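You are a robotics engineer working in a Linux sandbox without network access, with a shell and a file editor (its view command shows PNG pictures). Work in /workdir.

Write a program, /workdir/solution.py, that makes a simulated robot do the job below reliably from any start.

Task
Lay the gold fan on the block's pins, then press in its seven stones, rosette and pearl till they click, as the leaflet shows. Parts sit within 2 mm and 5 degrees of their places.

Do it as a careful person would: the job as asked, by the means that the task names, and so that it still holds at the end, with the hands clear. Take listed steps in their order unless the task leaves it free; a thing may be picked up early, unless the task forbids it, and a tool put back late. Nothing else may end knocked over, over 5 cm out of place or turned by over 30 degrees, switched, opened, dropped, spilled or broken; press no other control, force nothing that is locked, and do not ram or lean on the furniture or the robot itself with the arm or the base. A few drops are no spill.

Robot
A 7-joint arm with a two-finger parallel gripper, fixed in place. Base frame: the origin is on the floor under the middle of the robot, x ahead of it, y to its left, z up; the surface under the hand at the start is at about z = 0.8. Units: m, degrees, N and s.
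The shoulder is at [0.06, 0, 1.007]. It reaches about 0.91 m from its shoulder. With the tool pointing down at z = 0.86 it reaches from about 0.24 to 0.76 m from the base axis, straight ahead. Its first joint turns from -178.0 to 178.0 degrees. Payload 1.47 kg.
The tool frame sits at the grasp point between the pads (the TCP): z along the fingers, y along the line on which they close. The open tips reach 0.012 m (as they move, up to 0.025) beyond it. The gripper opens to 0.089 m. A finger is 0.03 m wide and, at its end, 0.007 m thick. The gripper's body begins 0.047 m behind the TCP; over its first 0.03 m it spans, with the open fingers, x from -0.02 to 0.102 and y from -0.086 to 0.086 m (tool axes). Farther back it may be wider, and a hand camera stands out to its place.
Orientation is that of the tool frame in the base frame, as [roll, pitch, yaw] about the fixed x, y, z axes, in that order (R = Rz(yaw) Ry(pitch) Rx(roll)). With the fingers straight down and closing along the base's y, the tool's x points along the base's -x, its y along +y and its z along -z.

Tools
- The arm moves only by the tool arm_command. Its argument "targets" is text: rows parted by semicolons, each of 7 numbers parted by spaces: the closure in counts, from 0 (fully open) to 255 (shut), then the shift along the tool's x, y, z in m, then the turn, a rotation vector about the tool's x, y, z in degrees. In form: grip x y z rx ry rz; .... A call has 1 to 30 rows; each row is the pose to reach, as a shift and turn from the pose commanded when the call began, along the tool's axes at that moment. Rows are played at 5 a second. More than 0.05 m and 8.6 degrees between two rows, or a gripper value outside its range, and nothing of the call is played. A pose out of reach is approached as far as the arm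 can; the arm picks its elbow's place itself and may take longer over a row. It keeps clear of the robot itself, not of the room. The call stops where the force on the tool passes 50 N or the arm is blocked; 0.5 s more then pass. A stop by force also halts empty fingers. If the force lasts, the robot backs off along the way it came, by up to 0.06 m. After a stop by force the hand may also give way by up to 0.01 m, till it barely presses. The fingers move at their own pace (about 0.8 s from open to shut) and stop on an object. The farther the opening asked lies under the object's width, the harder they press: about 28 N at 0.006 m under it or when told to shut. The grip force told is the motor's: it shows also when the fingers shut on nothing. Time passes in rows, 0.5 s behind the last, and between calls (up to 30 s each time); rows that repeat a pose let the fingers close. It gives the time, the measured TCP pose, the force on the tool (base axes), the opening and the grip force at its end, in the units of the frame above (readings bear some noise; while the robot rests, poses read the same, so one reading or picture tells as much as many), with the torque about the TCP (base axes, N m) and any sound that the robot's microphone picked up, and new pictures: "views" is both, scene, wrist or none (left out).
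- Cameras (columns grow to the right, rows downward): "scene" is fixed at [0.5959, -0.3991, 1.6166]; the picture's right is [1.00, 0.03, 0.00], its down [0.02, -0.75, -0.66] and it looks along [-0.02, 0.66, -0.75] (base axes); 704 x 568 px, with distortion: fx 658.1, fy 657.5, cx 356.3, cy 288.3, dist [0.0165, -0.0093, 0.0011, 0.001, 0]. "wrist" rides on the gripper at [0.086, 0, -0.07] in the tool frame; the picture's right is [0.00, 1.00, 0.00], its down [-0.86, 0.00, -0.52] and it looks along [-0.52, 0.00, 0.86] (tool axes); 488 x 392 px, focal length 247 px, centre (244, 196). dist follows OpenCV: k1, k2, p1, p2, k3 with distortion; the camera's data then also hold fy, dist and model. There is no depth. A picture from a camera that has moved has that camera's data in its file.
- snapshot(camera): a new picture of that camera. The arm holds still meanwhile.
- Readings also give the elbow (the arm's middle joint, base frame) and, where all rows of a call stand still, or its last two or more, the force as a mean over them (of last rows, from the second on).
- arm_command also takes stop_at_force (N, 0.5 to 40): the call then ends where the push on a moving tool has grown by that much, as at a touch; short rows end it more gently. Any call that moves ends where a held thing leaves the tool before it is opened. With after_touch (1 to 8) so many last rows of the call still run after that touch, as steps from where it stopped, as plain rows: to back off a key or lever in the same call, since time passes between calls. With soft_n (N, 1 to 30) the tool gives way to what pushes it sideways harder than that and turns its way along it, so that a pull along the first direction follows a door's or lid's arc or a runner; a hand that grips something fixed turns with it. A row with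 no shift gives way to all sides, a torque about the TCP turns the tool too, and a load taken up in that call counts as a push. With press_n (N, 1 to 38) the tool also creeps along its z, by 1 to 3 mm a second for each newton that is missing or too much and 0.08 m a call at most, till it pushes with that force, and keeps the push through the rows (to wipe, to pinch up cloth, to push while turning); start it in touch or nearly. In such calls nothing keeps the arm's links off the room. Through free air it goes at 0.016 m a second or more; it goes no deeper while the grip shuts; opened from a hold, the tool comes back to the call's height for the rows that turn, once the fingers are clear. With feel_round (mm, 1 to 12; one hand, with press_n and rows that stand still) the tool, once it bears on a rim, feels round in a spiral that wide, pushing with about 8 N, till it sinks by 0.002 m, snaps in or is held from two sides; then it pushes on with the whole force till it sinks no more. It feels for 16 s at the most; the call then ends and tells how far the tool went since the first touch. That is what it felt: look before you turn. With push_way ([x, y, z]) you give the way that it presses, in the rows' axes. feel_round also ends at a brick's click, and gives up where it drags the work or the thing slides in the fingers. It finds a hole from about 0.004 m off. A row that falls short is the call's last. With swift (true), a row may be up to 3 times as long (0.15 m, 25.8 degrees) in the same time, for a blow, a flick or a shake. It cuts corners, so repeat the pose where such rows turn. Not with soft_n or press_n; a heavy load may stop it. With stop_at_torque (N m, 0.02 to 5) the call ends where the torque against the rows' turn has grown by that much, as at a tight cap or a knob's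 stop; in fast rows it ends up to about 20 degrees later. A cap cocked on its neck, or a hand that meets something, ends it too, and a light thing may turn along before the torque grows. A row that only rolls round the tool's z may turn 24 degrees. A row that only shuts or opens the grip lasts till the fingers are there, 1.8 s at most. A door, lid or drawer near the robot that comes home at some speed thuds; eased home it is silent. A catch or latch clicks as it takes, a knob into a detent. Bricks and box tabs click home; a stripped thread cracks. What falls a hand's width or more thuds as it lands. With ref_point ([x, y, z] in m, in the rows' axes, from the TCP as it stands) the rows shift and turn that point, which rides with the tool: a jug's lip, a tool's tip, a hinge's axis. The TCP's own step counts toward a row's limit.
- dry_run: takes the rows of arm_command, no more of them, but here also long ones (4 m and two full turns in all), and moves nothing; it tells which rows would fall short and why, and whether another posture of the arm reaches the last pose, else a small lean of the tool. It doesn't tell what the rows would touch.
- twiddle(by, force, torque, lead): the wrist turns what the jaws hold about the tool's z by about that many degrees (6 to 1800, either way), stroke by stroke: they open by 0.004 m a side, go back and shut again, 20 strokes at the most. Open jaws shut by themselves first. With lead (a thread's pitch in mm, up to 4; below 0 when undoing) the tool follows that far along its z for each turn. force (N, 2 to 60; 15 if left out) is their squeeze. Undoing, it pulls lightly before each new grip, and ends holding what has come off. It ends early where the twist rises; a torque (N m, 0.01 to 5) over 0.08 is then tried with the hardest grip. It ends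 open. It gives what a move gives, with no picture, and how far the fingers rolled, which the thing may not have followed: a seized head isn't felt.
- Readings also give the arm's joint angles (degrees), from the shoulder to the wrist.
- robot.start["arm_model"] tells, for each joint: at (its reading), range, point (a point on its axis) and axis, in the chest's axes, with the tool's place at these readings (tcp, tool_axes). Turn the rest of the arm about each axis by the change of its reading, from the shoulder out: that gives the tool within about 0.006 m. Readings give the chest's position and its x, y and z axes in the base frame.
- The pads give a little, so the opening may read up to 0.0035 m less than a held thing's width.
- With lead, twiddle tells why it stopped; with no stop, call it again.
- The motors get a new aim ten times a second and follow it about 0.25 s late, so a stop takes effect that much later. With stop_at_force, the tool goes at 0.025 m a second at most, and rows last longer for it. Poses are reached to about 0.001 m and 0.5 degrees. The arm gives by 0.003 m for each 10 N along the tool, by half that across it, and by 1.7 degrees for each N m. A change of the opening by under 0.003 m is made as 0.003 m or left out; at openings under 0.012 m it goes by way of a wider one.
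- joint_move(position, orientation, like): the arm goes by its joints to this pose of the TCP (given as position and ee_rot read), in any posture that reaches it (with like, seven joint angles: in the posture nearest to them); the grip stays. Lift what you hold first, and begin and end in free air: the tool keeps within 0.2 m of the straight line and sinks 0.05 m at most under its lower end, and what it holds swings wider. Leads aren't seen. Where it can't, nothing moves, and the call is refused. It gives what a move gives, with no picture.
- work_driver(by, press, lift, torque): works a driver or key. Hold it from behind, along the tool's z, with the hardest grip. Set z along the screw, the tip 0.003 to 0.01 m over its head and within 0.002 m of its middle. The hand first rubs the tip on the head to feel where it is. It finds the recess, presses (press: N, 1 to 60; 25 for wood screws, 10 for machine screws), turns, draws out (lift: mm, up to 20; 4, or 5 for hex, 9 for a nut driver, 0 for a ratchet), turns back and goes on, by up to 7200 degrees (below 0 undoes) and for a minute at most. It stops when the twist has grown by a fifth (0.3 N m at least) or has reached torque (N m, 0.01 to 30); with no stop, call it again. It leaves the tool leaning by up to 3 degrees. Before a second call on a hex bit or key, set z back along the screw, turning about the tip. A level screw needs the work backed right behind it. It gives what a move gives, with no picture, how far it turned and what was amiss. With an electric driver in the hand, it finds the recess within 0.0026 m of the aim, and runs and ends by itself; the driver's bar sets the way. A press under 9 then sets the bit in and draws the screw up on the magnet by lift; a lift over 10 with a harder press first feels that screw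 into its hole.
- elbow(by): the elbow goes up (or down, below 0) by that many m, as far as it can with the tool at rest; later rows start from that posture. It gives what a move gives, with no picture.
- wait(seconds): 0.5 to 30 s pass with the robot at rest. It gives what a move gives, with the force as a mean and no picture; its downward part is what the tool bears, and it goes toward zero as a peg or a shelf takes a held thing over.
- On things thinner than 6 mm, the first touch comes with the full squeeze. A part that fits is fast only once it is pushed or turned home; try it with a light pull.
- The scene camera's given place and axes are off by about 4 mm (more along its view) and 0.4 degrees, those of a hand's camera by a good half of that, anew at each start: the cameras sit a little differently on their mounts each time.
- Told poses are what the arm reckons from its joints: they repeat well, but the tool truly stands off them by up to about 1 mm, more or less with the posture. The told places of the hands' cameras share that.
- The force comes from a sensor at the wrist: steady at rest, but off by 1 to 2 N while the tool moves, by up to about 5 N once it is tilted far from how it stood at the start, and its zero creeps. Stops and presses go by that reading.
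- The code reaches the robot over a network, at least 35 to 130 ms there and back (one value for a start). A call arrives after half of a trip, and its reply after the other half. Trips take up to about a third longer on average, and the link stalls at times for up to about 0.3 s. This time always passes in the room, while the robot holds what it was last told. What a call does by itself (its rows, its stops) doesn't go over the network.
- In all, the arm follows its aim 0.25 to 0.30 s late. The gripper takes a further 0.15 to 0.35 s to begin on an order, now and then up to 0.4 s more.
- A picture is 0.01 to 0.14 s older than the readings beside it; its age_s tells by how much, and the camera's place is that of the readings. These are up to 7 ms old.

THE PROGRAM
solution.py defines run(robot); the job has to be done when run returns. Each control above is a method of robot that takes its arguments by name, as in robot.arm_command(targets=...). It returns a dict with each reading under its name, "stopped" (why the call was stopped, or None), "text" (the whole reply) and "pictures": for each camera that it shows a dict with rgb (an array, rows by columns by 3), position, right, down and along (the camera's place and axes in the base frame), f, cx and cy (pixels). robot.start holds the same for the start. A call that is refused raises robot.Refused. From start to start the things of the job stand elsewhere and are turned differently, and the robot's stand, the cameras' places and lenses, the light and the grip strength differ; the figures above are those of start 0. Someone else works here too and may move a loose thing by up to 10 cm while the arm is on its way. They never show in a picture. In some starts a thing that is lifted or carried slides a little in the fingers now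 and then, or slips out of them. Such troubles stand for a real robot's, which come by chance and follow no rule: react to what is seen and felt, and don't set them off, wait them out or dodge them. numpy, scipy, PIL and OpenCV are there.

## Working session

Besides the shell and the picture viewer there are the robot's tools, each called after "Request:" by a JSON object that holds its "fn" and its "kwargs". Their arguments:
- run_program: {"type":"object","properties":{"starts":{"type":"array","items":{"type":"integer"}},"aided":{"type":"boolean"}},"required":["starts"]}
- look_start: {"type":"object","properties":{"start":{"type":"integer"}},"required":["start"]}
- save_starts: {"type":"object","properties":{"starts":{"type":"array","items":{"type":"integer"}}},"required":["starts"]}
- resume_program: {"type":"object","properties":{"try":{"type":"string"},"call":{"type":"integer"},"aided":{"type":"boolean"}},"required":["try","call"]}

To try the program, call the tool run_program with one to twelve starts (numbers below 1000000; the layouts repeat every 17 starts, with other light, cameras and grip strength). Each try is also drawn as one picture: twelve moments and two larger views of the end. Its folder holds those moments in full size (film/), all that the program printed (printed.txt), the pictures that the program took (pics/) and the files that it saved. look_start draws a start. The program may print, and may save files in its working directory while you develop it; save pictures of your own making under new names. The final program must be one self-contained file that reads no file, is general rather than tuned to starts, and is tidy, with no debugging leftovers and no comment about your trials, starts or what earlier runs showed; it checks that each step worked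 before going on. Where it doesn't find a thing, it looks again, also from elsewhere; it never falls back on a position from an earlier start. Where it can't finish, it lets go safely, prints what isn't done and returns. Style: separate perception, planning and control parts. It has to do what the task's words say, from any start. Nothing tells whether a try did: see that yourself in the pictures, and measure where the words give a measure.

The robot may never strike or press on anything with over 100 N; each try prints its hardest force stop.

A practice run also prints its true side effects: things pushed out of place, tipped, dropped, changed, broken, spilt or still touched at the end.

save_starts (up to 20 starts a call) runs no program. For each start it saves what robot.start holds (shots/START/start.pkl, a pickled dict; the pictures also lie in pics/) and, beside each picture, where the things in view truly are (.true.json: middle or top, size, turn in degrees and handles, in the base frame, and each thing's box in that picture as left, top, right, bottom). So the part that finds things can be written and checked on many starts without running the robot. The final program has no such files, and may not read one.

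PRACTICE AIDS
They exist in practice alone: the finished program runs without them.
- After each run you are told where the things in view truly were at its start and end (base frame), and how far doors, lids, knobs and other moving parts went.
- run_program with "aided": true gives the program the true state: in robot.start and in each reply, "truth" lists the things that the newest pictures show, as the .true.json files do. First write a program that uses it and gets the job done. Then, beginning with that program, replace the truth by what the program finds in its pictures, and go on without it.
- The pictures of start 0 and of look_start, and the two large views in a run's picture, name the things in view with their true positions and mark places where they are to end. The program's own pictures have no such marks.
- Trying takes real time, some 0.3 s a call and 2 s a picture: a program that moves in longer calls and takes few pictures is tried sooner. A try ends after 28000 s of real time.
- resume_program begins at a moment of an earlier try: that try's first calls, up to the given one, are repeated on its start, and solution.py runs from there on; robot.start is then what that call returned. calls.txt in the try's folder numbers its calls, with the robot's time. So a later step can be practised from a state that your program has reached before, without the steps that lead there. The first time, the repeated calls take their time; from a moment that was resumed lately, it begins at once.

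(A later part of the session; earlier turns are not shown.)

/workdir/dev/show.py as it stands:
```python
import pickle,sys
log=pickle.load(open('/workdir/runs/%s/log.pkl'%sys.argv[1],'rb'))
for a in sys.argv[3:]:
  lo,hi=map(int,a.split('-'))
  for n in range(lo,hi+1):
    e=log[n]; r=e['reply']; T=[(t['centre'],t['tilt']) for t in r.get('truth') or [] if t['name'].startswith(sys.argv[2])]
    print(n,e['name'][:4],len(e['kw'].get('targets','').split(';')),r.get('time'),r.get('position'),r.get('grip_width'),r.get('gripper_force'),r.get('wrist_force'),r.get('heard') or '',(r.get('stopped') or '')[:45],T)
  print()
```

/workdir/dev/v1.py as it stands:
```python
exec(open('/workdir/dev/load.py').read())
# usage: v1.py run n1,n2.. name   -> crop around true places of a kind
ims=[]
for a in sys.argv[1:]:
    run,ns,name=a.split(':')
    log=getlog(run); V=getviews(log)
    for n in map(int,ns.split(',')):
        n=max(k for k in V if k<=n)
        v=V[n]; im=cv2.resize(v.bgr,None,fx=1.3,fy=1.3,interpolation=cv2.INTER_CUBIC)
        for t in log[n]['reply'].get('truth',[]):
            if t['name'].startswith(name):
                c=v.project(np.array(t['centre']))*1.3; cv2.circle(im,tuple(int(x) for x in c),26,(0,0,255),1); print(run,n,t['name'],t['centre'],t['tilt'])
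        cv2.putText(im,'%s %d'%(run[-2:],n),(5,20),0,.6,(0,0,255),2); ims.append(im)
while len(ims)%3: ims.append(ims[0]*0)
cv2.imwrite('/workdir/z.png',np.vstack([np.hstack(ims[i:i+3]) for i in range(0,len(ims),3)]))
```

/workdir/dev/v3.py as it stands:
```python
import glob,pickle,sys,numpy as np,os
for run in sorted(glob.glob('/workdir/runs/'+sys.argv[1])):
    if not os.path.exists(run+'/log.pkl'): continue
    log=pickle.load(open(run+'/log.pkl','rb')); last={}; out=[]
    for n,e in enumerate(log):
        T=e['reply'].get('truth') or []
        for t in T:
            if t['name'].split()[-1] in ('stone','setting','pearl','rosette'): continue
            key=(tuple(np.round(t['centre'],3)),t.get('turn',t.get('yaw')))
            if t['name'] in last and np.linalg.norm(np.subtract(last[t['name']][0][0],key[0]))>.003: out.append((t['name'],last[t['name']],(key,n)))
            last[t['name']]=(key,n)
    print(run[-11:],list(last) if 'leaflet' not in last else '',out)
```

Request:
{"fn": "run_program", "kwargs": {"starts": [47,48,49,50,51,53,54,55], "aided": true}}

```text
start 47: the program ran to its end; ended at 677 s after 341 calls; force stops 0; side effects: none; picture: runs/029_start47/film.png
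truly, at the start (base frame, m): fan setting middle [0.341, 0.481, 0.807], turned 173.0 degrees; green stone middle [0.519, 0.316, 0.81], turned -95.0 degrees; blue stone middle [0.408, 0.302, 0.807], turned 157.0 degrees; purple stone middle [0.553, 0.286, 0.811], turned -14.0 degrees; red stone middle [0.698, 0.139, 0.808], turned -112.0 degrees; purple stone middle [0.632, 0.139, 0.808], turned 156.0 degrees; blue stone middle [0.657, 0.223, 0.807], turned 49.0 degrees; green stone middle [0.452, 0.367, 0.81], turned -113.0 degrees; rosette middle [0.522, 0.209, 0.806], turned -122.0 degrees; pearl middle [0.404, 0.36, 0.808], turned 176.0 degrees
truly, at the end (base frame, m): fan setting middle [0.438, 0.565, 0.827], turned -45.0 degrees; green stone middle [0.397, 0.594, 0.83], turned -114.0 degrees; blue stone middle [0.473, 0.546, 0.83], turned 64.0 degrees; purple stone middle [0.44, 0.597, 0.831], turned 147.0 degrees; red stone middle [0.458, 0.585, 0.831], turned -7.0 degrees; purple stone middle [0.47, 0.567, 0.831], turned -93.0 degrees; blue stone middle [0.418, 0.6, 0.83], turned 45.0 degrees; green stone middle [0.468, 0.525, 0.83], turned -107.0 degrees; rosette middle [0.421, 0.548, 0.834], turned -44.0 degrees; pearl middle [0.421, 0.548, 0.844], turned -115.0 degrees; leaflet middle [0.709, 0.407, 0.933], turned -46.0 degrees
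truly, parts that move: left low cupboard door turns from 0 (shut) to 108 (open) degrees: 0 at the start, 0 to 0 on the way, 0 at the end; right low cupboard door turns from 0 (shut) to 108 (open) degrees: 0 at the start, 0 to 0 on the way, 0 at the end
Trouble: test drop of purple stone.
Trouble: test drop of green stone.
Trouble: test drop of green stone.
Trouble: test drop of pearl.
Done: the fan lies on its pins and all nine parts are pressed home.
[('fan', 0), ('gre', 0), ('blu', 0), ('pur', 0), ('red', 0), ('pur', 0), ('blu', 0), ('gre', 0), ('ros', 0), ('pea', 0), ('lea', 0), ('cla', 0)]

start 48: the program ran to its end; ended at 497 s after 188 calls; force stops 0; side effects: none; picture: runs/029_start48/film.png
truly, at the start (base frame, m): fan setting middle [0.285, 0.336, 0.807], turned -155.0 degrees; green stone middle [0.518, 0.123, 0.81], turned -39.0 degrees; blue stone middle [0.744, -0.02, 0.807], turned -77.0 degrees; purple stone middle [0.658, -0.01, 0.808], turned 58.0 degrees; red stone middle [0.484, 0.047, 0.808], turned 89.0 degrees; purple stone middle [0.533, 0.007, 0.808], turned -159.0 degrees; blue stone middle [0.591, 0.042, 0.81], turned 26.0 degrees; green stone middle [0.374, 0.292, 0.807], turned 120.0 degrees; rosette middle [0.471, 0.229, 0.808], turned -1.0 degrees; pearl middle [0.582, -0.053, 0.807], turned -147.0 degrees; leaflet middle [0.724, 0.193, 0.933], turned -45.0 degrees
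truly, at the end (base frame, m): fan setting middle [0.437, 0.353, 0.827], turned -45.0 degrees; green stone middle [0.518, 0.123, 0.81], turned -39.0 degrees; blue stone middle [0.744, -0.02, 0.807], turned -77.0 degrees; purple stone middle [0.374, 0.323, 0.808], turned 159.0 degrees; red stone middle [0.457, 0.373, 0.831], turned -166.0 degrees; purple stone middle [0.469, 0.355, 0.831], turned -36.0 degrees; blue stone middle [0.591, 0.042, 0.81], turned 26.0 degrees; green stone middle [0.374, 0.292, 0.807], turned 120.0 degrees; rosette middle [0.471, 0.229, 0.808], turned -1.0 degrees; pearl middle [0.582, -0.053, 0.807], turned -147.0 degrees; leaflet middle [0.724, 0.193, 0.933], turned -45.0 degrees; clamp nut middle [0.17, 0.643, 0.877], turned -45.0 degrees; pouring funnel middle [0.103, 0.6, 0.893], turned -45.0 degrees
truly, parts that move: left low cupboard door turns from 0 (shut) to 108 (open) degrees: 0 at the start, 0 to 0 on the way, 0 at the end; right low cupboard door turns from 0 (shut) to 108 (open) degrees: 0 at the start, 0 to 0 on the way, 0 at the end
Trouble: test drop of fan.
Trouble: test drop of purple stone.
Trouble: the purple stone is not where it was.
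Trouble: the purple stone cannot be gripped where it lies.
Trouble: the purple stone cannot be gripped where it lies.
Trouble: the purple stone cannot be gripped where it lies.
Trouble: the purple stone cannot be gripped where it lies.
Trouble: the purple stone cannot be gripped where it lies.
Trouble: the purple stone cannot be gripped where it lies.
Trouble: the purple stone cannot be gripped where it lies.
Trouble: the purple stone is not where it was.
Not done: purple stone, blue stone, blue stone, green stone, green stone, rosette, pearl.
[('fan', 0), ('gre', 0), ('blu', 0), ('pur', 148), ('red', 0), ('pur', 0), ('blu', 0), ('gre', 0), ('ros', 7), ('pea', 0), ('lea', 0), ('pou', 0)]

start 49: the program ran to its end; ended at 791 s after 372 calls; force stops 0; side effects: none; picture: runs/029_start49/film.png
truly, at the start (base frame, m): fan setting middle [0.282, 0.428, 0.807], turned 126.0 degrees; green stone middle [0.59, 0.097, 0.807], turned 119.0 degrees; blue stone middle [0.365, 0.218, 0.807], turned 75.0 degrees; purple stone middle [0.638, 0.124, 0.808], turned -73.0 degrees; red stone middle [0.42, 0.324, 0.811], turned 58.0 degrees; purple stone middle [0.621, 0.179, 0.808], turned 2.0 degrees; blue stone middle [0.421, 0.174, 0.807], turned -34.0 degrees; green stone middle [0.509, 0.277, 0.81], turned -133.0 degrees; rosette middle [0.352, 0.338, 0.806], turned 57.0 degrees; pearl middle [0.469, 0.268, 0.81], turned 172.0 degrees
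truly, at the end (base frame, m): fan setting middle [0.368, 0.495, 0.827], turned -45.0 degrees; green stone middle [0.327, 0.524, 0.83], turned 128.0 degrees; blue stone middle [0.402, 0.475, 0.83], turned -126.0 degrees; purple stone middle [0.369, 0.526, 0.831], turned 74.0 degrees; red stone middle [0.387, 0.514, 0.831], turned 175.0 degrees; purple stone middle [0.399, 0.496, 0.831], turned 163.0 degrees; blue stone middle [0.348, 0.529, 0.83], turned 33.0 degrees; green stone middle [0.397, 0.454, 0.83], turned -58.0 degrees; rosette middle [0.351, 0.477, 0.834], turned 75.0 degrees; pearl middle [0.351, 0.477, 0.844], turned -70.0 degrees; leaflet middle [0.639, 0.351, 0.933], turned -46.0 degrees; clamp nut middle [0.099, 0.785, 0.877], turned -45.0 degrees; pouring funnel middle [0.032, 0.742, 0.893], turned -45.0 degrees
truly, parts that move: left low cupboard door turns from 0 (shut) to 108 (open) degrees: 0 at the start, 0 to 0 on the way, 0 at the end; right low cupboard door turns from 0 (shut) to 108 (open) degrees: 0 at the start, 0 to 0 on the way, 0 at the end
Trouble: test drop of fan.
Trouble: test drop of purple stone.
Trouble: test drop of blue stone.
Trouble: test drop of blue stone.
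Trouble: the pearl is not where it was.
Done: the fan lies on its pins and all nine parts are pressed home.
[('fan', 0), ('gre', 0), ('blu', 0), ('pur', 0), ('red', 0), ('pur', 0), ('blu', 0), ('gre', 0), ('ros', 0), ('pea', 0), ('lea', 0), ('cla', 0)]

start 50: the program ran to its end; ended at 715 s after 377 calls; force stops 0; side effects: none; picture: runs/029_start50/film.png
truly, at the start (base frame, m): fan setting middle [0.232, 0.404, 0.807], turned -17.0 degrees; green stone middle [0.48, 0.181, 0.81], turned 117.0 degrees; blue stone middle [0.433, 0.12, 0.809], turned -7.0 degrees; purple stone middle [0.62, 0.012, 0.808], turned -7.0 degrees; red stone middle [0.618, 0.072, 0.808], turned -57.0 degrees; purple stone middle [0.375, 0.294, 0.808], turned 18.0 degrees; blue stone middle [0.527, 0.08, 0.81], turned 142.0 degrees; green stone middle [0.468, 0.253, 0.81], turned -137.0 degrees; rosette middle [0.427, 0.201, 0.809], turned -117.0 degrees; pearl middle [0.426, 0.264, 0.81], turned 83.0 degrees; leaflet middle [0.653, 0.264, 0.933], turned -45.0 degrees
truly, at the end (base frame, m): fan setting middle [0.367, 0.424, 0.827], turned -45.0 degrees; green stone middle [0.396, 0.383, 0.83], turned 57.0 degrees; blue stone middle [0.347, 0.458, 0.83], turned 128.0 degrees; purple stone middle [0.368, 0.455, 0.831], turned 139.0 degrees; red stone middle [0.386, 0.443, 0.831], turned 78.0 degrees; purple stone middle [0.398, 0.425, 0.831], turned 75.0 degrees; blue stone middle [0.401, 0.404, 0.83], turned -148.0 degrees; green stone middle [0.326, 0.453, 0.83], turned -98.0 degrees; rosette middle [0.349, 0.407, 0.834], turned -13.0 degrees; pearl middle [0.349, 0.407, 0.844], turned -148.0 degrees; leaflet middle [0.653, 0.264, 0.933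], turned -45.0 degrees
truly, parts that move: left low cupboard door turns from 0 (shut) to 108 (open) degrees: 0 at the start, 0 to 0 on the way, 0 at the end; right low cupboard door turns from 0 (shut) to 108 (open) degrees: 0 at the start, 0 to 0 on the way, 0 at the end
Trouble: test drop of fan.
Trouble: the arm stopped in row 9: the held thing left the tool.
Trouble: the arm stopped in row 2: the held thing left the tool.
Trouble: test drop of blue stone.
Trouble: test drop of blue stone.
Trouble: test drop of green stone.
Done: the fan lies on its pins and all nine parts are pressed home.
[('fan', 0), ('gre', 0), ('blu', 0), ('pur', 0), ('red', 0), ('pur', 0), ('blu', 0), ('gre', 0), ('ros', 0), ('pea', 0), ('lea', 0)]

start 51: the program ran to its end; ended at 663 s after 356 calls; force stops 0; side effects: none; picture: runs/029_start51/film.png
truly, at the start (base frame, m): fan setting middle [0.453, 0.337, 0.807], turned 142.0 degrees; green stone middle [0.533, 0.274, 0.807], turned 145.0 degrees; blue stone middle [0.71, 0.008, 0.809], turned 30.0 degrees; purple stone middle [0.526, 0.164, 0.808], turned 24.0 degrees; red stone middle [0.547, 0.24, 0.808], turned 131.0 degrees; purple stone middle [0.668, 0.07, 0.811], turned 106.0 degrees; blue stone middle [0.702, 0.145, 0.81], turned 46.0 degrees; green stone middle [0.734, -0.03, 0.807], turned -108.0 degrees; rosette middle [0.727, 0.081, 0.809], turned 105.0 degrees; pearl middle [0.663, 0.16, 0.81], turned -28.0 degrees
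truly, at the end (base frame, m): fan setting middle [0.544, 0.389, 0.827], turned -45.0 degrees; green stone middle [0.573, 0.348, 0.83], turned -141.0 degrees; blue stone middle [0.524, 0.423, 0.83], turned 60.0 degrees; purple stone middle [0.575, 0.39, 0.831], turned 129.0 degrees; red stone middle [0.564, 0.408, 0.831], turned 170.0 degrees; purple stone middle [0.546, 0.42, 0.831], turned 57.0 degrees; blue stone middle [0.579, 0.369, 0.83], turned 126.0 degrees; green stone middle [0.503, 0.418, 0.83], turned -87.0 degrees; rosette middle [0.527, 0.372, 0.834], turned -135.0 degrees; pearl middle [0.527, 0.372, 0.844], turned -174.0 degrees; leaflet middle [0.83, 0.229, 0.933], turned -45.0 degrees; clamp nut middle [0.276, 0.679, 0.877], turned -45.0 degrees; pouring funnel middle [0.209, 0.636, 0.893], turned -45.0 degrees
truly, parts that move: left low cupboard door turns from 0 (shut) to 108 (open) degrees: 0 at the start, 0 to 0 on the way, 0 at the end; right low cupboard door turns from 0 (shut) to 108 (open) degrees: 0 at the start, 0 to 0 on the way, 0 at the end
Trouble: the fingers closed to 0 mm instead of on the purple stone.
Trouble: the purple stone is not where it was.
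Trouble: test drop of blue stone.
Trouble: test drop of blue stone.
Trouble: test drop of green stone.
Trouble: test drop of pearl.
Done: the fan lies on its pins and all nine parts are pressed home.
[('fan', 0), ('gre', 0), ('blu', 0), ('pur', 0), ('red', 0), ('pur', 0), ('blu', 0), ('gre', 0), ('ros', 0), ('pea', 0), ('lea', 0), ('cla', 0), ('pou', 0)]

start 53: the program ran to its end; ended at 686 s after 342 calls; force stops 0; side effects: none; picture: runs/029_start53/film.png
truly, at the start (base frame, m): fan setting middle [0.327, 0.51, 0.807], turned 89.0 degrees; green stone middle [0.535, 0.321, 0.81], turned -71.0 degrees; blue stone middle [0.555, 0.352, 0.81], turned 131.0 degrees; purple stone middle [0.683, 0.1, 0.808], turned -78.0 degrees; red stone middle [0.742, 0.094, 0.808], turned 73.0 degrees; purple stone middle [0.539, 0.181, 0.808], turned 141.0 degrees; blue stone middle [0.714, 0.135, 0.807], turned -43.0 degrees; green stone middle [0.444, 0.418, 0.807], turned 149.0 degrees; rosette middle [0.39, 0.369, 0.806], turned 140.0 degrees; pearl middle [0.509, 0.249, 0.807], turned 124.0 degrees
truly, at the end (base frame, m): fan setting middle [0.473, 0.53, 0.827], turned -45.0 degrees; green stone middle [0.502, 0.489, 0.83], turned -43.0 degrees; blue stone middle [0.453, 0.565, 0.83], turned 32.0 degrees; purple stone middle [0.475, 0.561, 0.831], turned 71.0 degrees; red stone middle [0.493, 0.549, 0.831], turned -132.0 degrees; purple stone middle [0.504, 0.531, 0.831], turned -114.0 degrees; blue stone middle [0.508, 0.51, 0.83], turned -105.0 degrees; green stone middle [0.432, 0.559, 0.83], turned 138.0 degrees; rosette middle [0.456, 0.513, 0.834], turned -136.0 degrees; pearl middle [0.456, 0.513, 0.844], turned -142.0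 degrees; leaflet middle [0.746, 0.37, 0.933], turned -47.0 degrees
truly, parts that move: left low cupboard door turns from 0 (shut) to 108 (open) degrees: 0 at the start, 0 to 0 on the way, 0 at the end; right low cupboard door turns from 0 (shut) to 108 (open) degrees: 0 at the start, 0 to 0 on the way, 0 at the end
Trouble: test drop of red stone.
Trouble: test drop of purple stone.
Trouble: the fingers closed to 0 mm instead of on the blue stone.
Trouble: the blue stone is not where it was.
Trouble: test drop of blue stone.
Trouble: test drop of green stone.
Done: the fan lies on its pins and all nine parts are pressed home.
[('fan', 0), ('gre', 0), ('blu', 0), ('pur', 0), ('red', 0), ('pur', 0), ('blu', 0), ('gre', 0), ('ros', 0), ('pea', 0), ('lea', 0)]

start 54: the program ran to its end; ended at 941 s after 462 calls; force stops 0; side effects: none; picture: runs/029_start54/film.png
truly, at the start (base frame, m): fan setting middle [0.347, 0.493, 0.807], turned 100.0 degrees; green stone middle [0.45, 0.301, 0.807], turned -149.0 degrees; blue stone middle [0.779, 0.104, 0.807], turned 2.0 degrees; purple stone middle [0.577, 0.268, 0.811], turned 162.0 degrees; red stone middle [0.669, 0.219, 0.811], turned 32.0 degrees; purple stone middle [0.515, 0.367, 0.808], turned 5.0 degrees; blue stone middle [0.485, 0.393, 0.807], turned 127.0 degrees; green stone middle [0.404, 0.397, 0.807], turned -50.0 degrees; rosette middle [0.561, 0.321, 0.809], turned -84.0 degrees; pearl middle [0.542, 0.193, 0.807], turned 116.0 degrees
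truly, at the end (base frame, m): fan setting middle [0.509, 0.494, 0.827], turned -45.0 degrees; green stone middle [0.468, 0.523, 0.83], turned -166.0 degrees; blue stone middle [0.489, 0.529, 0.83], turned -14.0 degrees; purple stone middle [0.51, 0.525, 0.831], turned 162.0 degrees; red stone middle [0.528, 0.514, 0.831], turned 45.0 degrees; purple stone middle [0.54, 0.496, 0.831], turned 12.0 degrees; blue stone middle [0.544, 0.474, 0.83], turned 27.0 degrees; green stone middle [0.538, 0.453, 0.83], turned -72.0 degrees; rosette middle [0.492, 0.477, 0.834], turned 17.0 degrees; pearl middle [0.492, 0.477, 0.844], turned -151.0 degrees; leaflet middle [0.787, 0.339, 0.933], turned -46.0 degrees; clamp nut middle [0.241, 0.785, 0.877], turned -45.0 degrees; pouring funnel middle [0.173, 0.742, 0.893], turned -45.0 degrees
truly, parts that move: left low cupboard door turns from 0 (shut) to 108 (open) degrees: 0 at the start, 0 to 0 on the way, 0 at the end; right low cupboard door turns from 0 (shut) to 108 (open) degrees: 0 at the start, 0 to 0 on the way, 0 at the end
Trouble: test drop of red stone.
Trouble: test drop of purple stone.
Trouble: test drop of purple stone.
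Trouble: the purple stone is not where it was.
Trouble: the purple stone could not be taken up well.
Trouble: there is no room for the hand.
Trouble: test drop of green stone.
Done: the fan lies on its pins and all nine parts are pressed home.
[('fan', 0), ('gre', 0), ('blu', 0), ('pur', 0), ('red', 0), ('pur', 0), ('blu', 0), ('gre', 0), ('ros', 0), ('pea', 0), ('lea', 0), ('cla', 0), ('pou', 0)]

start 55: the program ran to its end; ended at 631 s after 338 calls; force stops 0; side effects: none; picture: runs/029_start55/film.png
truly, at the start (base frame, m): fan setting middle [0.354, 0.511, 0.807], turned -51.0 degrees; green stone middle [0.588, 0.361, 0.807], turned -162.0 degrees; blue stone middle [0.493, 0.422, 0.807], turned 131.0 degrees; purple stone middle [0.528, 0.392, 0.811], turned -87.0 degrees; red stone middle [0.414, 0.351, 0.808], turned -105.0 degrees; purple stone middle [0.576, 0.288, 0.811], turned 138.0 degrees; blue stone middle [0.317, 0.411, 0.807], turned 125.0 degrees; green stone middle [0.5, 0.224, 0.807], turned 129.0 degrees; rosette middle [0.554, 0.184, 0.806], turned 93.0 degrees; pearl middle [0.724, 0.219, 0.807], turned 163.0 degrees
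truly, at the end (base frame, m): fan setting middle [0.474, 0.53, 0.827], turned -45.0 degrees; green stone middle [0.503, 0.489, 0.83], turned -5.0 degrees; blue stone middle [0.454, 0.565, 0.83], turned 56.0 degrees; purple stone middle [0.505, 0.531, 0.831], turned 48.0 degrees; red stone middle [0.493, 0.549, 0.831], turned -24.0 degrees; purple stone middle [0.475, 0.561, 0.831], turned 74.0 degrees; blue stone middle [0.509, 0.51, 0.83], turned 165.0 degrees; green stone middle [0.433, 0.559, 0.83], turned 128.0 degrees; rosette middle [0.457, 0.513, 0.834], turned 137.0 degrees; pearl middle [0.457, 0.513, 0.844], turned 34.0 degrees; leaflet middle [0.759, 0.37, 0.933], turned -45.0 degrees
truly, parts that move: left low cupboard door turns from 0 (shut) to 108 (open) degrees: 0 at the start, 0 to 0 on the way, 0 at the end; right low cupboard door turns from 0 (shut) to 108 (open) degrees: 0 at the start, 0 to 0 on the way, 0 at the end
Trouble: test drop of fan.
Trouble: test drop of blue stone.
Trouble: test drop of rosette.
Trouble: test drop of pearl.
Done: the fan lies on its pins and all nine parts are pressed home.
[('fan', 0), ('gre', 0), ('blu', 0), ('pur', 0), ('red', 0), ('pur', 0), ('blu', 0), ('gre', 0), ('ros', 0), ('pea', 0), ('lea', 0)]
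```

```bash
cd /workdir; python3 dev/v3.py '029*' | grep -v '\[\]$'; echo == 48; sed -n '/DROP purple/,$p' runs/029_start48/dbg.txt | cut -c1-150 | head -30; echo == 50; grep -B3 -A2 "held thing" runs/029_start50/dbg.txt | cut -c1-150; echo == 54;  awk '/DROP purple/{c++} c==2' runs/029_start54/dbg.txt | cut -c1-130 | head -62
```

```text
== 48
[119] DROP purple stone [410.76 356.77 853.5 ] [-21.59   7.94  33.5 ]
[119] trouble test drop of purple stone
[126] purple stone 1 [377.21 320.81 808.5  125.14  90.  ] 0.54 45 level 800.0
[128] trouble the purple stone is not where it was
[135] purple stone 1 [372.49 326.23 800.     0.     0.  ] 0.42 32 level 800.0
[135] trouble the purple stone cannot be gripped where it lies
[142] purple stone 1 [372.49 326.09 800.     0.     0.  ] 0.44 34 level 800.0
[142] trouble the purple stone cannot be gripped where it lies
[149] purple stone 1 [372.3  326.19 800.     0.     0.  ] 0.56 43 level 800.0
[149] trouble the purple stone cannot be gripped where it lies
[156] purple stone 1 [372.46 325.97 800.     0.     0.  ] 0.44 34 level 800.0
[156] trouble the purple stone cannot be gripped where it lies
[163] purple stone 1 [372.21 325.76 800.     0.     0.  ] 0.51 39 level 800.0
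[163] trouble the purple stone cannot be gripped where it lies
[170] purple stone 1 [377.36 320.86 808.5  125.34  90.  ] 0.6 50 level 800.0
[170] trouble the purple stone cannot be gripped where it lies
[177] purple stone 1 [372.57 325.8  800.     0.     0.  ] 0.4 31 level 800.0
[177] trouble the purple stone cannot be gripped where it lies
[184] purple stone 1 [377.12 320.87 808.5  129.93  90.  ] 0.58 48 level 800.0
[186] trouble the purple stone is not where it was
== 50
[51] fan 1 [239.01 352.01 800.   -45.07   0.15] 0.98 258 level 800.0
[53] fan 2 [239.06 352.02 800.   -45.11   0.27] 0.97 472 level 800.0
[53] grasp [239.09 352.04 830.6  134.89 180.  ] 28.0 True [ 0.   0.  22.3]
[59] trouble the arm stopped in row 9: the held thing left the tool
[66] fan 1 [281.35 367.7  805.67 -45.21  18.6 ] 0.82 170 level 800.0
[68] fan 2 [281.57 368.16 805.69 -44.66  19.64] 0.76 323 level 800.0
--
[81] fan 1 [253.54 339.02 800.   -45.1    0.37] 0.98 260 level 800.0
[83] fan 2 [253.49 339.07 800.   -45.12   0.28] 0.98 482 level 800.0
[83] grasp [253.52 339.1  830.6  134.88 180.  ] 28.0 True [ 0.   0.  22.3]
[88] trouble the arm stopped in row 2: the held thing left the tool
[96] fan 1 [252.97 337.62 800.   -43.27   0.27] 1.0 262 level 800.0
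[98] fan 2 [253.   337.68 800.   -43.22   0.1 ] 0.99 474 level 800.0
== 54
[149] DROP purple stone [521.44 337.36 836.34] [119.55 -79.07  16.34]
[149] trouble test drop of purple stone
[156] purple stone 1 [518.28 314.23 803.     0.     0.  ] 0.62 47 level 803.0
[158] purple stone 2 [519.39 314.6  818.3  180.   180.  ] 0.69 100 level 803.0
[160] purple stone 2 [518.97 314.4  818.3  180.   180.  ] 0.58 84 level 803.0
[160] grasp [509.71 322.74 830.65 138.   168.  ] 29.0 False [-8.  -0.  22.3]
[165] spot [561.31 233.1  830.43  95.9  122.  ] 70.96 26.74 110.14
[168] joints [-26.9, 37.9, 38.5, 112.0, 49.4, 49.7, -127.8]
[173] purple stone 1 [559.25 240.96 814.08 -90.42 111.99] 0.78 62 level 803.0
[175] trouble the purple stone is not where it was
[182] purple stone 1 [559.15 240.84 814.08 -90.91 112.  ] 0.77 63 level 803.0
[184] purple stone 2 [559.16 240.94 814.08 -91.44 111.99] 0.71 104 level 803.0
[184] grasp [559.04 253.17 831.96  90.56 180.  ] 29.0 False [-5.  -0.  20.8]
[189] spot [560.55 241.27 833.7   96.6  148.  ] 70.87 16.79 80.03
[192] joints [-21.4, 30.6, 41.5, 114.5, 19.4, 38.0, -96.5]
[197] purple stone 1 [560.29 245.38 814.08 -89.99 111.99] 0.58 48 level 803.0
[199] purple stone 2 [560.29 245.51 814.08 -87.61 112.  ] 0.65 96 level 803.0
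[199] grasp [559.81 257.73 831.96  92.24 180.  ] 29.0 False [-5.  -0.  20.8]
[204] spot [560.8  240.67 833.7   98.1  148.  ] 72.43 16.43 79.76
[207] joints [-25.7, 33.2, 46.1, 114.0, 14.5, 38.3, -94.8]
[212] purple stone 1 [560.23 245.55 814.07 -83.83 111.97] 0.67 55 level 803.0
[214] purple stone 2 [560.27 245.69 814.08 -82.08 112.  ] 0.64 96 level 803.0
[214] grasp [558.42 257.78 831.96  98.72 180.  ] 29.0 False [-5.   0.  20.8]
[219] spot [553.83 247.44 833.7   98.9  148.  ] 72.29 16.57 80.46
[222] joints [-28.7, 34.8, 50.3, 114.8, 9.3, 37.9, -90.8]
[227] purple stone 1 [557.87 257.69 814.08   9.89 111.99] 0.57 47 level 803.0
[229] purple stone 2 [553.67 250.73 814.07 -77.1  111.96] 0.74 111 level 803.0
[231] purple stone 2 [557.94 257.85 814.08  12.76 111.99] 0.52 77 level 803.0
[233] purple stone 2 [553.7  250.8  814.07 -76.9  111.96] 0.7 105 level 803.0
[235] grasp [551.7  262.87 831.95  99.39 180.  ] 29.0 False [-5.   0.  20.8]
[240] spot [546.58 255.78 833.7   99.5  148.  ] 71.77 16.4 80.28
[243] joints [-34.7, 39.8, 58.1, 115.9, -1.8, 36.6, -82.8]
[248] purple stone 1 [546.14 259.81 814.08 -83.2  112.  ] 0.69 57 level 803.0
[250] purple stone 2 [546.19 260.06 814.08 -81.66 112.  ] 0.59 88 level 803.0
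[250] grasp [544.37 272.15 831.96  98.57 180.  ] 29.0 False [-5.   0.  20.8]
[255] spot [546.41 256.29 833.7   98.6  148.  ] 70.82 16.27 80.35
[258] joints [-37.0, 42.6, 61.0, 115.8, -7.9, 36.7, -77.7]
[263] purple stone 1 [546.96 256.13 811.5   98.91  90.  ] 0.74 60 level 803.0
[265] purple stone 2 [547.04 256.2  811.5   99.03  90.  ] 0.67 98 level 803.0
[265] grasp [544.74 271.83 830.8   98.37 180.  ] 29.0 False [-8.   0.  19.3]
[270] spot [547.34 249.84 831.24  98.4  122.  ] 71.26 7.04 32.33
[273] joints [-52.4, 68.0, 70.6, 116.5, -6.3, 36.1, -91.8]
[275] trouble the purple stone could not be taken up well
[280] purple stone 1 [546.91 255.12 803.     0.     0.  ] 0.73 55 level 803.0
[282] purple stone 2 [546.69 254.8  803.     0.     0.  ] 0.66 91 level 803.0
[282] grasp [551.02 257.3  833.1   30.   180.  ] 29.0 True [-5.  -0.  22.3]
[291] held [-5.89 -0.   30.1 ] -> [-5.89  0.04 30.12] 0.22 0.5 17
[291] fan [-0.48 -0.23  0.03] -0.14 0.91 85
[293] high 0.06 [-0.3, -1.1, 0.8]
[294] pressed [ 0.46 -0.82  0.3 ] 1 [0.8, 0.0, 0.1] stopped in row 14: the force o
[299] blue stone 1 [485.1  393.67 800.     0.     0.  ] 0.64 43 level 800.0
[301] blue stone 2 [485.27 393.6  800.     0.     0.  ] 0.65 79 level 800.0
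[301] grasp [487.64 395.73 831.27  42.   168.  ] 27.0 True [-8.  -0.  22.3]
[309] held [-10.08   0.    29.27] -> [-10.08  -0.04  29.7 ] 0.06 0.58 18
[309] fan [-0.08 -0.82  0.  ] -0.02 0.98 50
[311] high -0.24 [-0.5, -0.6, 0.5]
[312] pressed [-0.26 -0.32 -0.22] 1 [-0.5, -0.9, 0.6] stopped in row 14: the force o
[317] blue stone 1 [779.97 104.6  800.     0.     0.  ] 0.75 49 level 800.0
[319] blue stone 2 [780.13 104.58 800.     0.     0.  ] 0.82 80 level 800.0
[319] grasp [783.3  104.91 831.27   6.   168.  ] 27.0 True [-8.   0.  22.3]
[325] trouble there is no room for the hand
[326] spot [683.24 199.19 833.47  17.8  168.  ] 0.08 0.28 0.23
```

```bash
cd /workdir; python3 dev/show.py 029_start50 fan 55-59 85-88 | cut -c1-190; python3 dev/show.py 029_start54 purple 163-170 186-193 201-207 | cut -c1-200; python3 dev/show.py 029_start54 blue 322-326 | cut -c1-200; grep -A8 "no room" runs/029_start54/dbg.txt | cut -c1-130;  OMP_NUM_THREADS=1 python3 dev/v1.py 029_start48:126,128,135:pur 029_start54:158,175,199:pur >/dev/null
```

```text
55 arm_ 6 101.8 [0.2392, 0.3526, 0.8309] 0.028 0.1 [-0.1, -0.4, 0.0]   [([0.257, 0.369, 0.807], 0)]
56 arm_ 2 103.4 [0.2392, 0.3526, 0.8309] 0.0161 28.2 [0.1, -0.3, 0.0]   [([0.257, 0.369, 0.807], 0)]
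57 snap 1 None None None None None   [([0.257, 0.369, 0.807], 0)]
58 arm_ 2 104.5 [0.2395, 0.3517, 0.8425] 0.0161 27.5 [-0.2, -0.2, -1.0]   [([0.257, 0.369, 0.819], 0)]
59 arm_ 16 106.8 [0.3134, 0.3877, 0.8709] 0.0 22.5 [0.2, 0.0, 0.0]  stopped in row 9: the held thing left the too [([0.296, 0.383, 0.819], 18)]

85 arm_ 6 154.6 [0.2544, 0.3393, 0.8304] 0.028 0.1 [0.2, -0.4, 0.3]   [([0.271, 0.356, 0.807], 0)]
86 arm_ 2 156.6 [0.2543, 0.3393, 0.8303] 0.0161 27.9 [0.1, -0.4, 0.3]   [([0.272, 0.357, 0.807], 0)]
87 snap 1 None None None None None   [([0.272, 0.357, 0.807], 0)]
88 arm_ 2 157.8 [0.2543, 0.3396, 0.843] 0.0 22.5 [0.0, -0.3, -0.1]  stopped in row 2: the held thing left the too [([0.27, 0.355, 0.807], 0)]

163 arm_ 2 323.6 [0.5095, 0.3225, 0.8303] 0.0167 28.8 [-0.3, -0.5, -0.2]   [([0.519, 0.313, 0.811], 179), ([0.54, 0.496, 0.831], 0)]
164 snap 1 None None None None None   [([0.519, 0.313, 0.811], 179), ([0.54, 0.496, 0.831], 0)]
165 arm_ 2 324.9 [0.5088, 0.3225, 0.8419] 0.0167 27.5 [-0.2, -0.5, -0.2]   [([0.518, 0.313, 0.822], 180), ([0.54, 0.496, 0.831], 0)]
166 arm_ 20 330.2 [0.5618, 0.2333, 0.8384] 0.0167 27.9 [0.0, -0.2, -0.3]   [([0.56, 0.246, 0.819], 110), ([0.54, 0.496, 0.831], 0)]
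167 arm_ 6 331.9 [0.5619, 0.2337, 0.8309] 0.0167 27.6 [0.1, -0.5, 0.2]  stopped in row 5: the force on the tool chang [([0.56, 0.247, 0.811], 110), ([0.54, 0.496, 0.831], 0)]
168 arm_ 2 333.4 [0.5619, 0.2337, 0.8309] 0.0224 0.0 [-0.2, -0.2, -0.4]   [([0.558, 0.247, 0.811], 112), ([0.54, 0.496, 0.831], 0)]
169 arm_ 3 334.7 [0.562, 0.2337, 0.8527] 0.0224 0.1 [0.2, -0.4, -0.5]   [([0.558, 0.247, 0.811], 112), ([0.54, 0.496, 0.831], 0)]
170 arm_ 13 338.0 [0.5676, 0.1775, 0.8717] 0.0224 0.0 [0.0, -0.2, -0.5]   [([0.558, 0.247, 0.811], 112), ([0.54, 0.496, 0.831], 0)]

186 arm_ 6 375.5 [0.5595, 0.2528, 0.8315] 0.0284 0.1 [-0.2, -0.5, -0.5]   [([0.558, 0.247, 0.811], 112), ([0.54, 0.496, 0.831], 0)]
187 arm_ 2 377.2 [0.5595, 0.2529, 0.8316] 0.0167 28.4 [-0.3, -0.5, -0.5]   [([0.559, 0.247, 0.812], 112), ([0.54, 0.496, 0.831], 0)]
188 snap 1 None None None None None   [([0.559, 0.247, 0.812], 112), ([0.54, 0.496, 0.831], 0)]
189 arm_ 2 378.5 [0.559, 0.2528, 0.8442] 0.0167 27.9 [-0.2, -0.1, -0.6]   [([0.559, 0.247, 0.824], 112), ([0.54, 0.496, 0.831], 0)]
190 arm_ 11 381.4 [0.5605, 0.2408, 0.8417] 0.0167 28.3 [-0.1, -0.4, -0.5]   [([0.56, 0.246, 0.822], 80), ([0.54, 0.496, 0.831], 0)]
191 arm_ 6 383.2 [0.5605, 0.2414, 0.833] 0.0167 27.7 [-0.3, -0.7, 0.0]  stopped in row 6: the force on the tool chang [([0.56, 0.246, 0.813], 80), ([0.54, 0.496, 0.831], 0)]
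192 arm_ 2 384.7 [0.5604, 0.2414, 0.833] 0.0224 0.4 [-0.1, -0.3, -0.4]   [([0.559, 0.251, 0.811], 113), ([0.54, 0.496, 0.831], 0)]
193 arm_ 3 386.0 [0.561, 0.2409, 0.8548] 0.0224 0.1 [-0.2, -0.3, -0.4]   [([0.559, 0.251, 0.811], 113), ([0.54, 0.496, 0.831], 0)]

201 arm_ 6 405.5 [0.56, 0.2575, 0.8322] 0.0292 0.0 [-0.1, -0.2, -0.3]   [([0.559, 0.251, 0.811], 113), ([0.54, 0.496, 0.831], 0)]
202 arm_ 2 407.2 [0.5598, 0.2575, 0.8321] 0.0165 27.5 [0.2, -0.1, -0.3]   [([0.56, 0.252, 0.811], 111), ([0.54, 0.496, 0.831], 0)]
203 snap 1 None None None None None   [([0.56, 0.252, 0.811], 111), ([0.54, 0.496, 0.831], 0)]
204 arm_ 2 408.5 [0.56, 0.2573, 0.8442] 0.0165 28.3 [-0.4, -0.4, -0.6]   [([0.56, 0.251, 0.824], 111), ([0.54, 0.496, 0.831], 0)]
205 arm_ 11 411.4 [0.5608, 0.241, 0.8417] 0.0165 28.1 [-0.2, -0.2, -0.3]   [([0.559, 0.247, 0.821], 79), ([0.54, 0.496, 0.831], 0)]
206 arm_ 6 413.1 [0.5605, 0.2411, 0.833] 0.0165 27.8 [-0.1, -0.4, 0.1]  stopped in row 5: the force on the tool chang [([0.559, 0.247, 0.812], 79), ([0.54, 0.496, 0.831], 0)]
207 arm_ 2 414.4 [0.5605, 0.241, 0.8329] 0.0224 0.1 [-0.2, -0.2, -0.3]   [([0.559, 0.251, 0.811], 109), ([0.54, 0.496, 0.831], 0)]

322 arm_ 6 671.2 [0.7837, 0.1042, 0.8303] 0.0265 0.0 [-0.4, -0.4, -0.4]   [([0.779, 0.104, 0.807], 0), ([0.544, 0.475, 0.83], 0)]
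323 arm_ 2 672.9 [0.7837, 0.1043, 0.8303] 0.0149 28.3 [-0.5, -0.4, -0.7]   [([0.779, 0.104, 0.807], 0), ([0.544, 0.475, 0.83], 0)]
324 snap 1 None None None None None   [([0.779, 0.104, 0.807], 0), ([0.544, 0.475, 0.83], 0)]
325 arm_ 2 674.2 [0.7833, 0.1043, 0.8429] 0.0149 27.9 [-0.3, -0.6, -0.6]   [([0.779, 0.104, 0.82], 0), ([0.544, 0.475, 0.83], 0)]
326 arm_ 2 675.3 [0.7829, 0.1042, 0.8548] 0.0149 28.0 [-0.1, -0.4, -0.6]   [([0.779, 0.104, 0.831], 0), ([0.544, 0.475, 0.83], 0)]

[325] trouble there is no room for the hand
[326] spot [683.24 199.19 833.47  17.8  168.  ] 0.08 0.28 0.23
[329] joints [-7.6, 40.5, 31.4, 91.8, -28.7, 43.3, 17.2]
[334] blue stone 1 [679.65 199.06 803.     0.     0.  ] 0.76 51 level 803.0
[336] blue stone 2 [679.74 199.03 803.     0.     0.  ] 0.78 98 level 803.0
[336] grasp [674.99 197.49 833.1   18.   180.  ] 27.0 True [ 5.  -0.  22.3]
[345] held [ 4.57  0.   30.35] -> [ 4.43 -0.05 30.16] 0.08 0.55 17
[345] fan [1.05 0.39 0.25] 0.11 0.9 188
[347] high 0.14 [-0.4, -0.7, -0.1]
```

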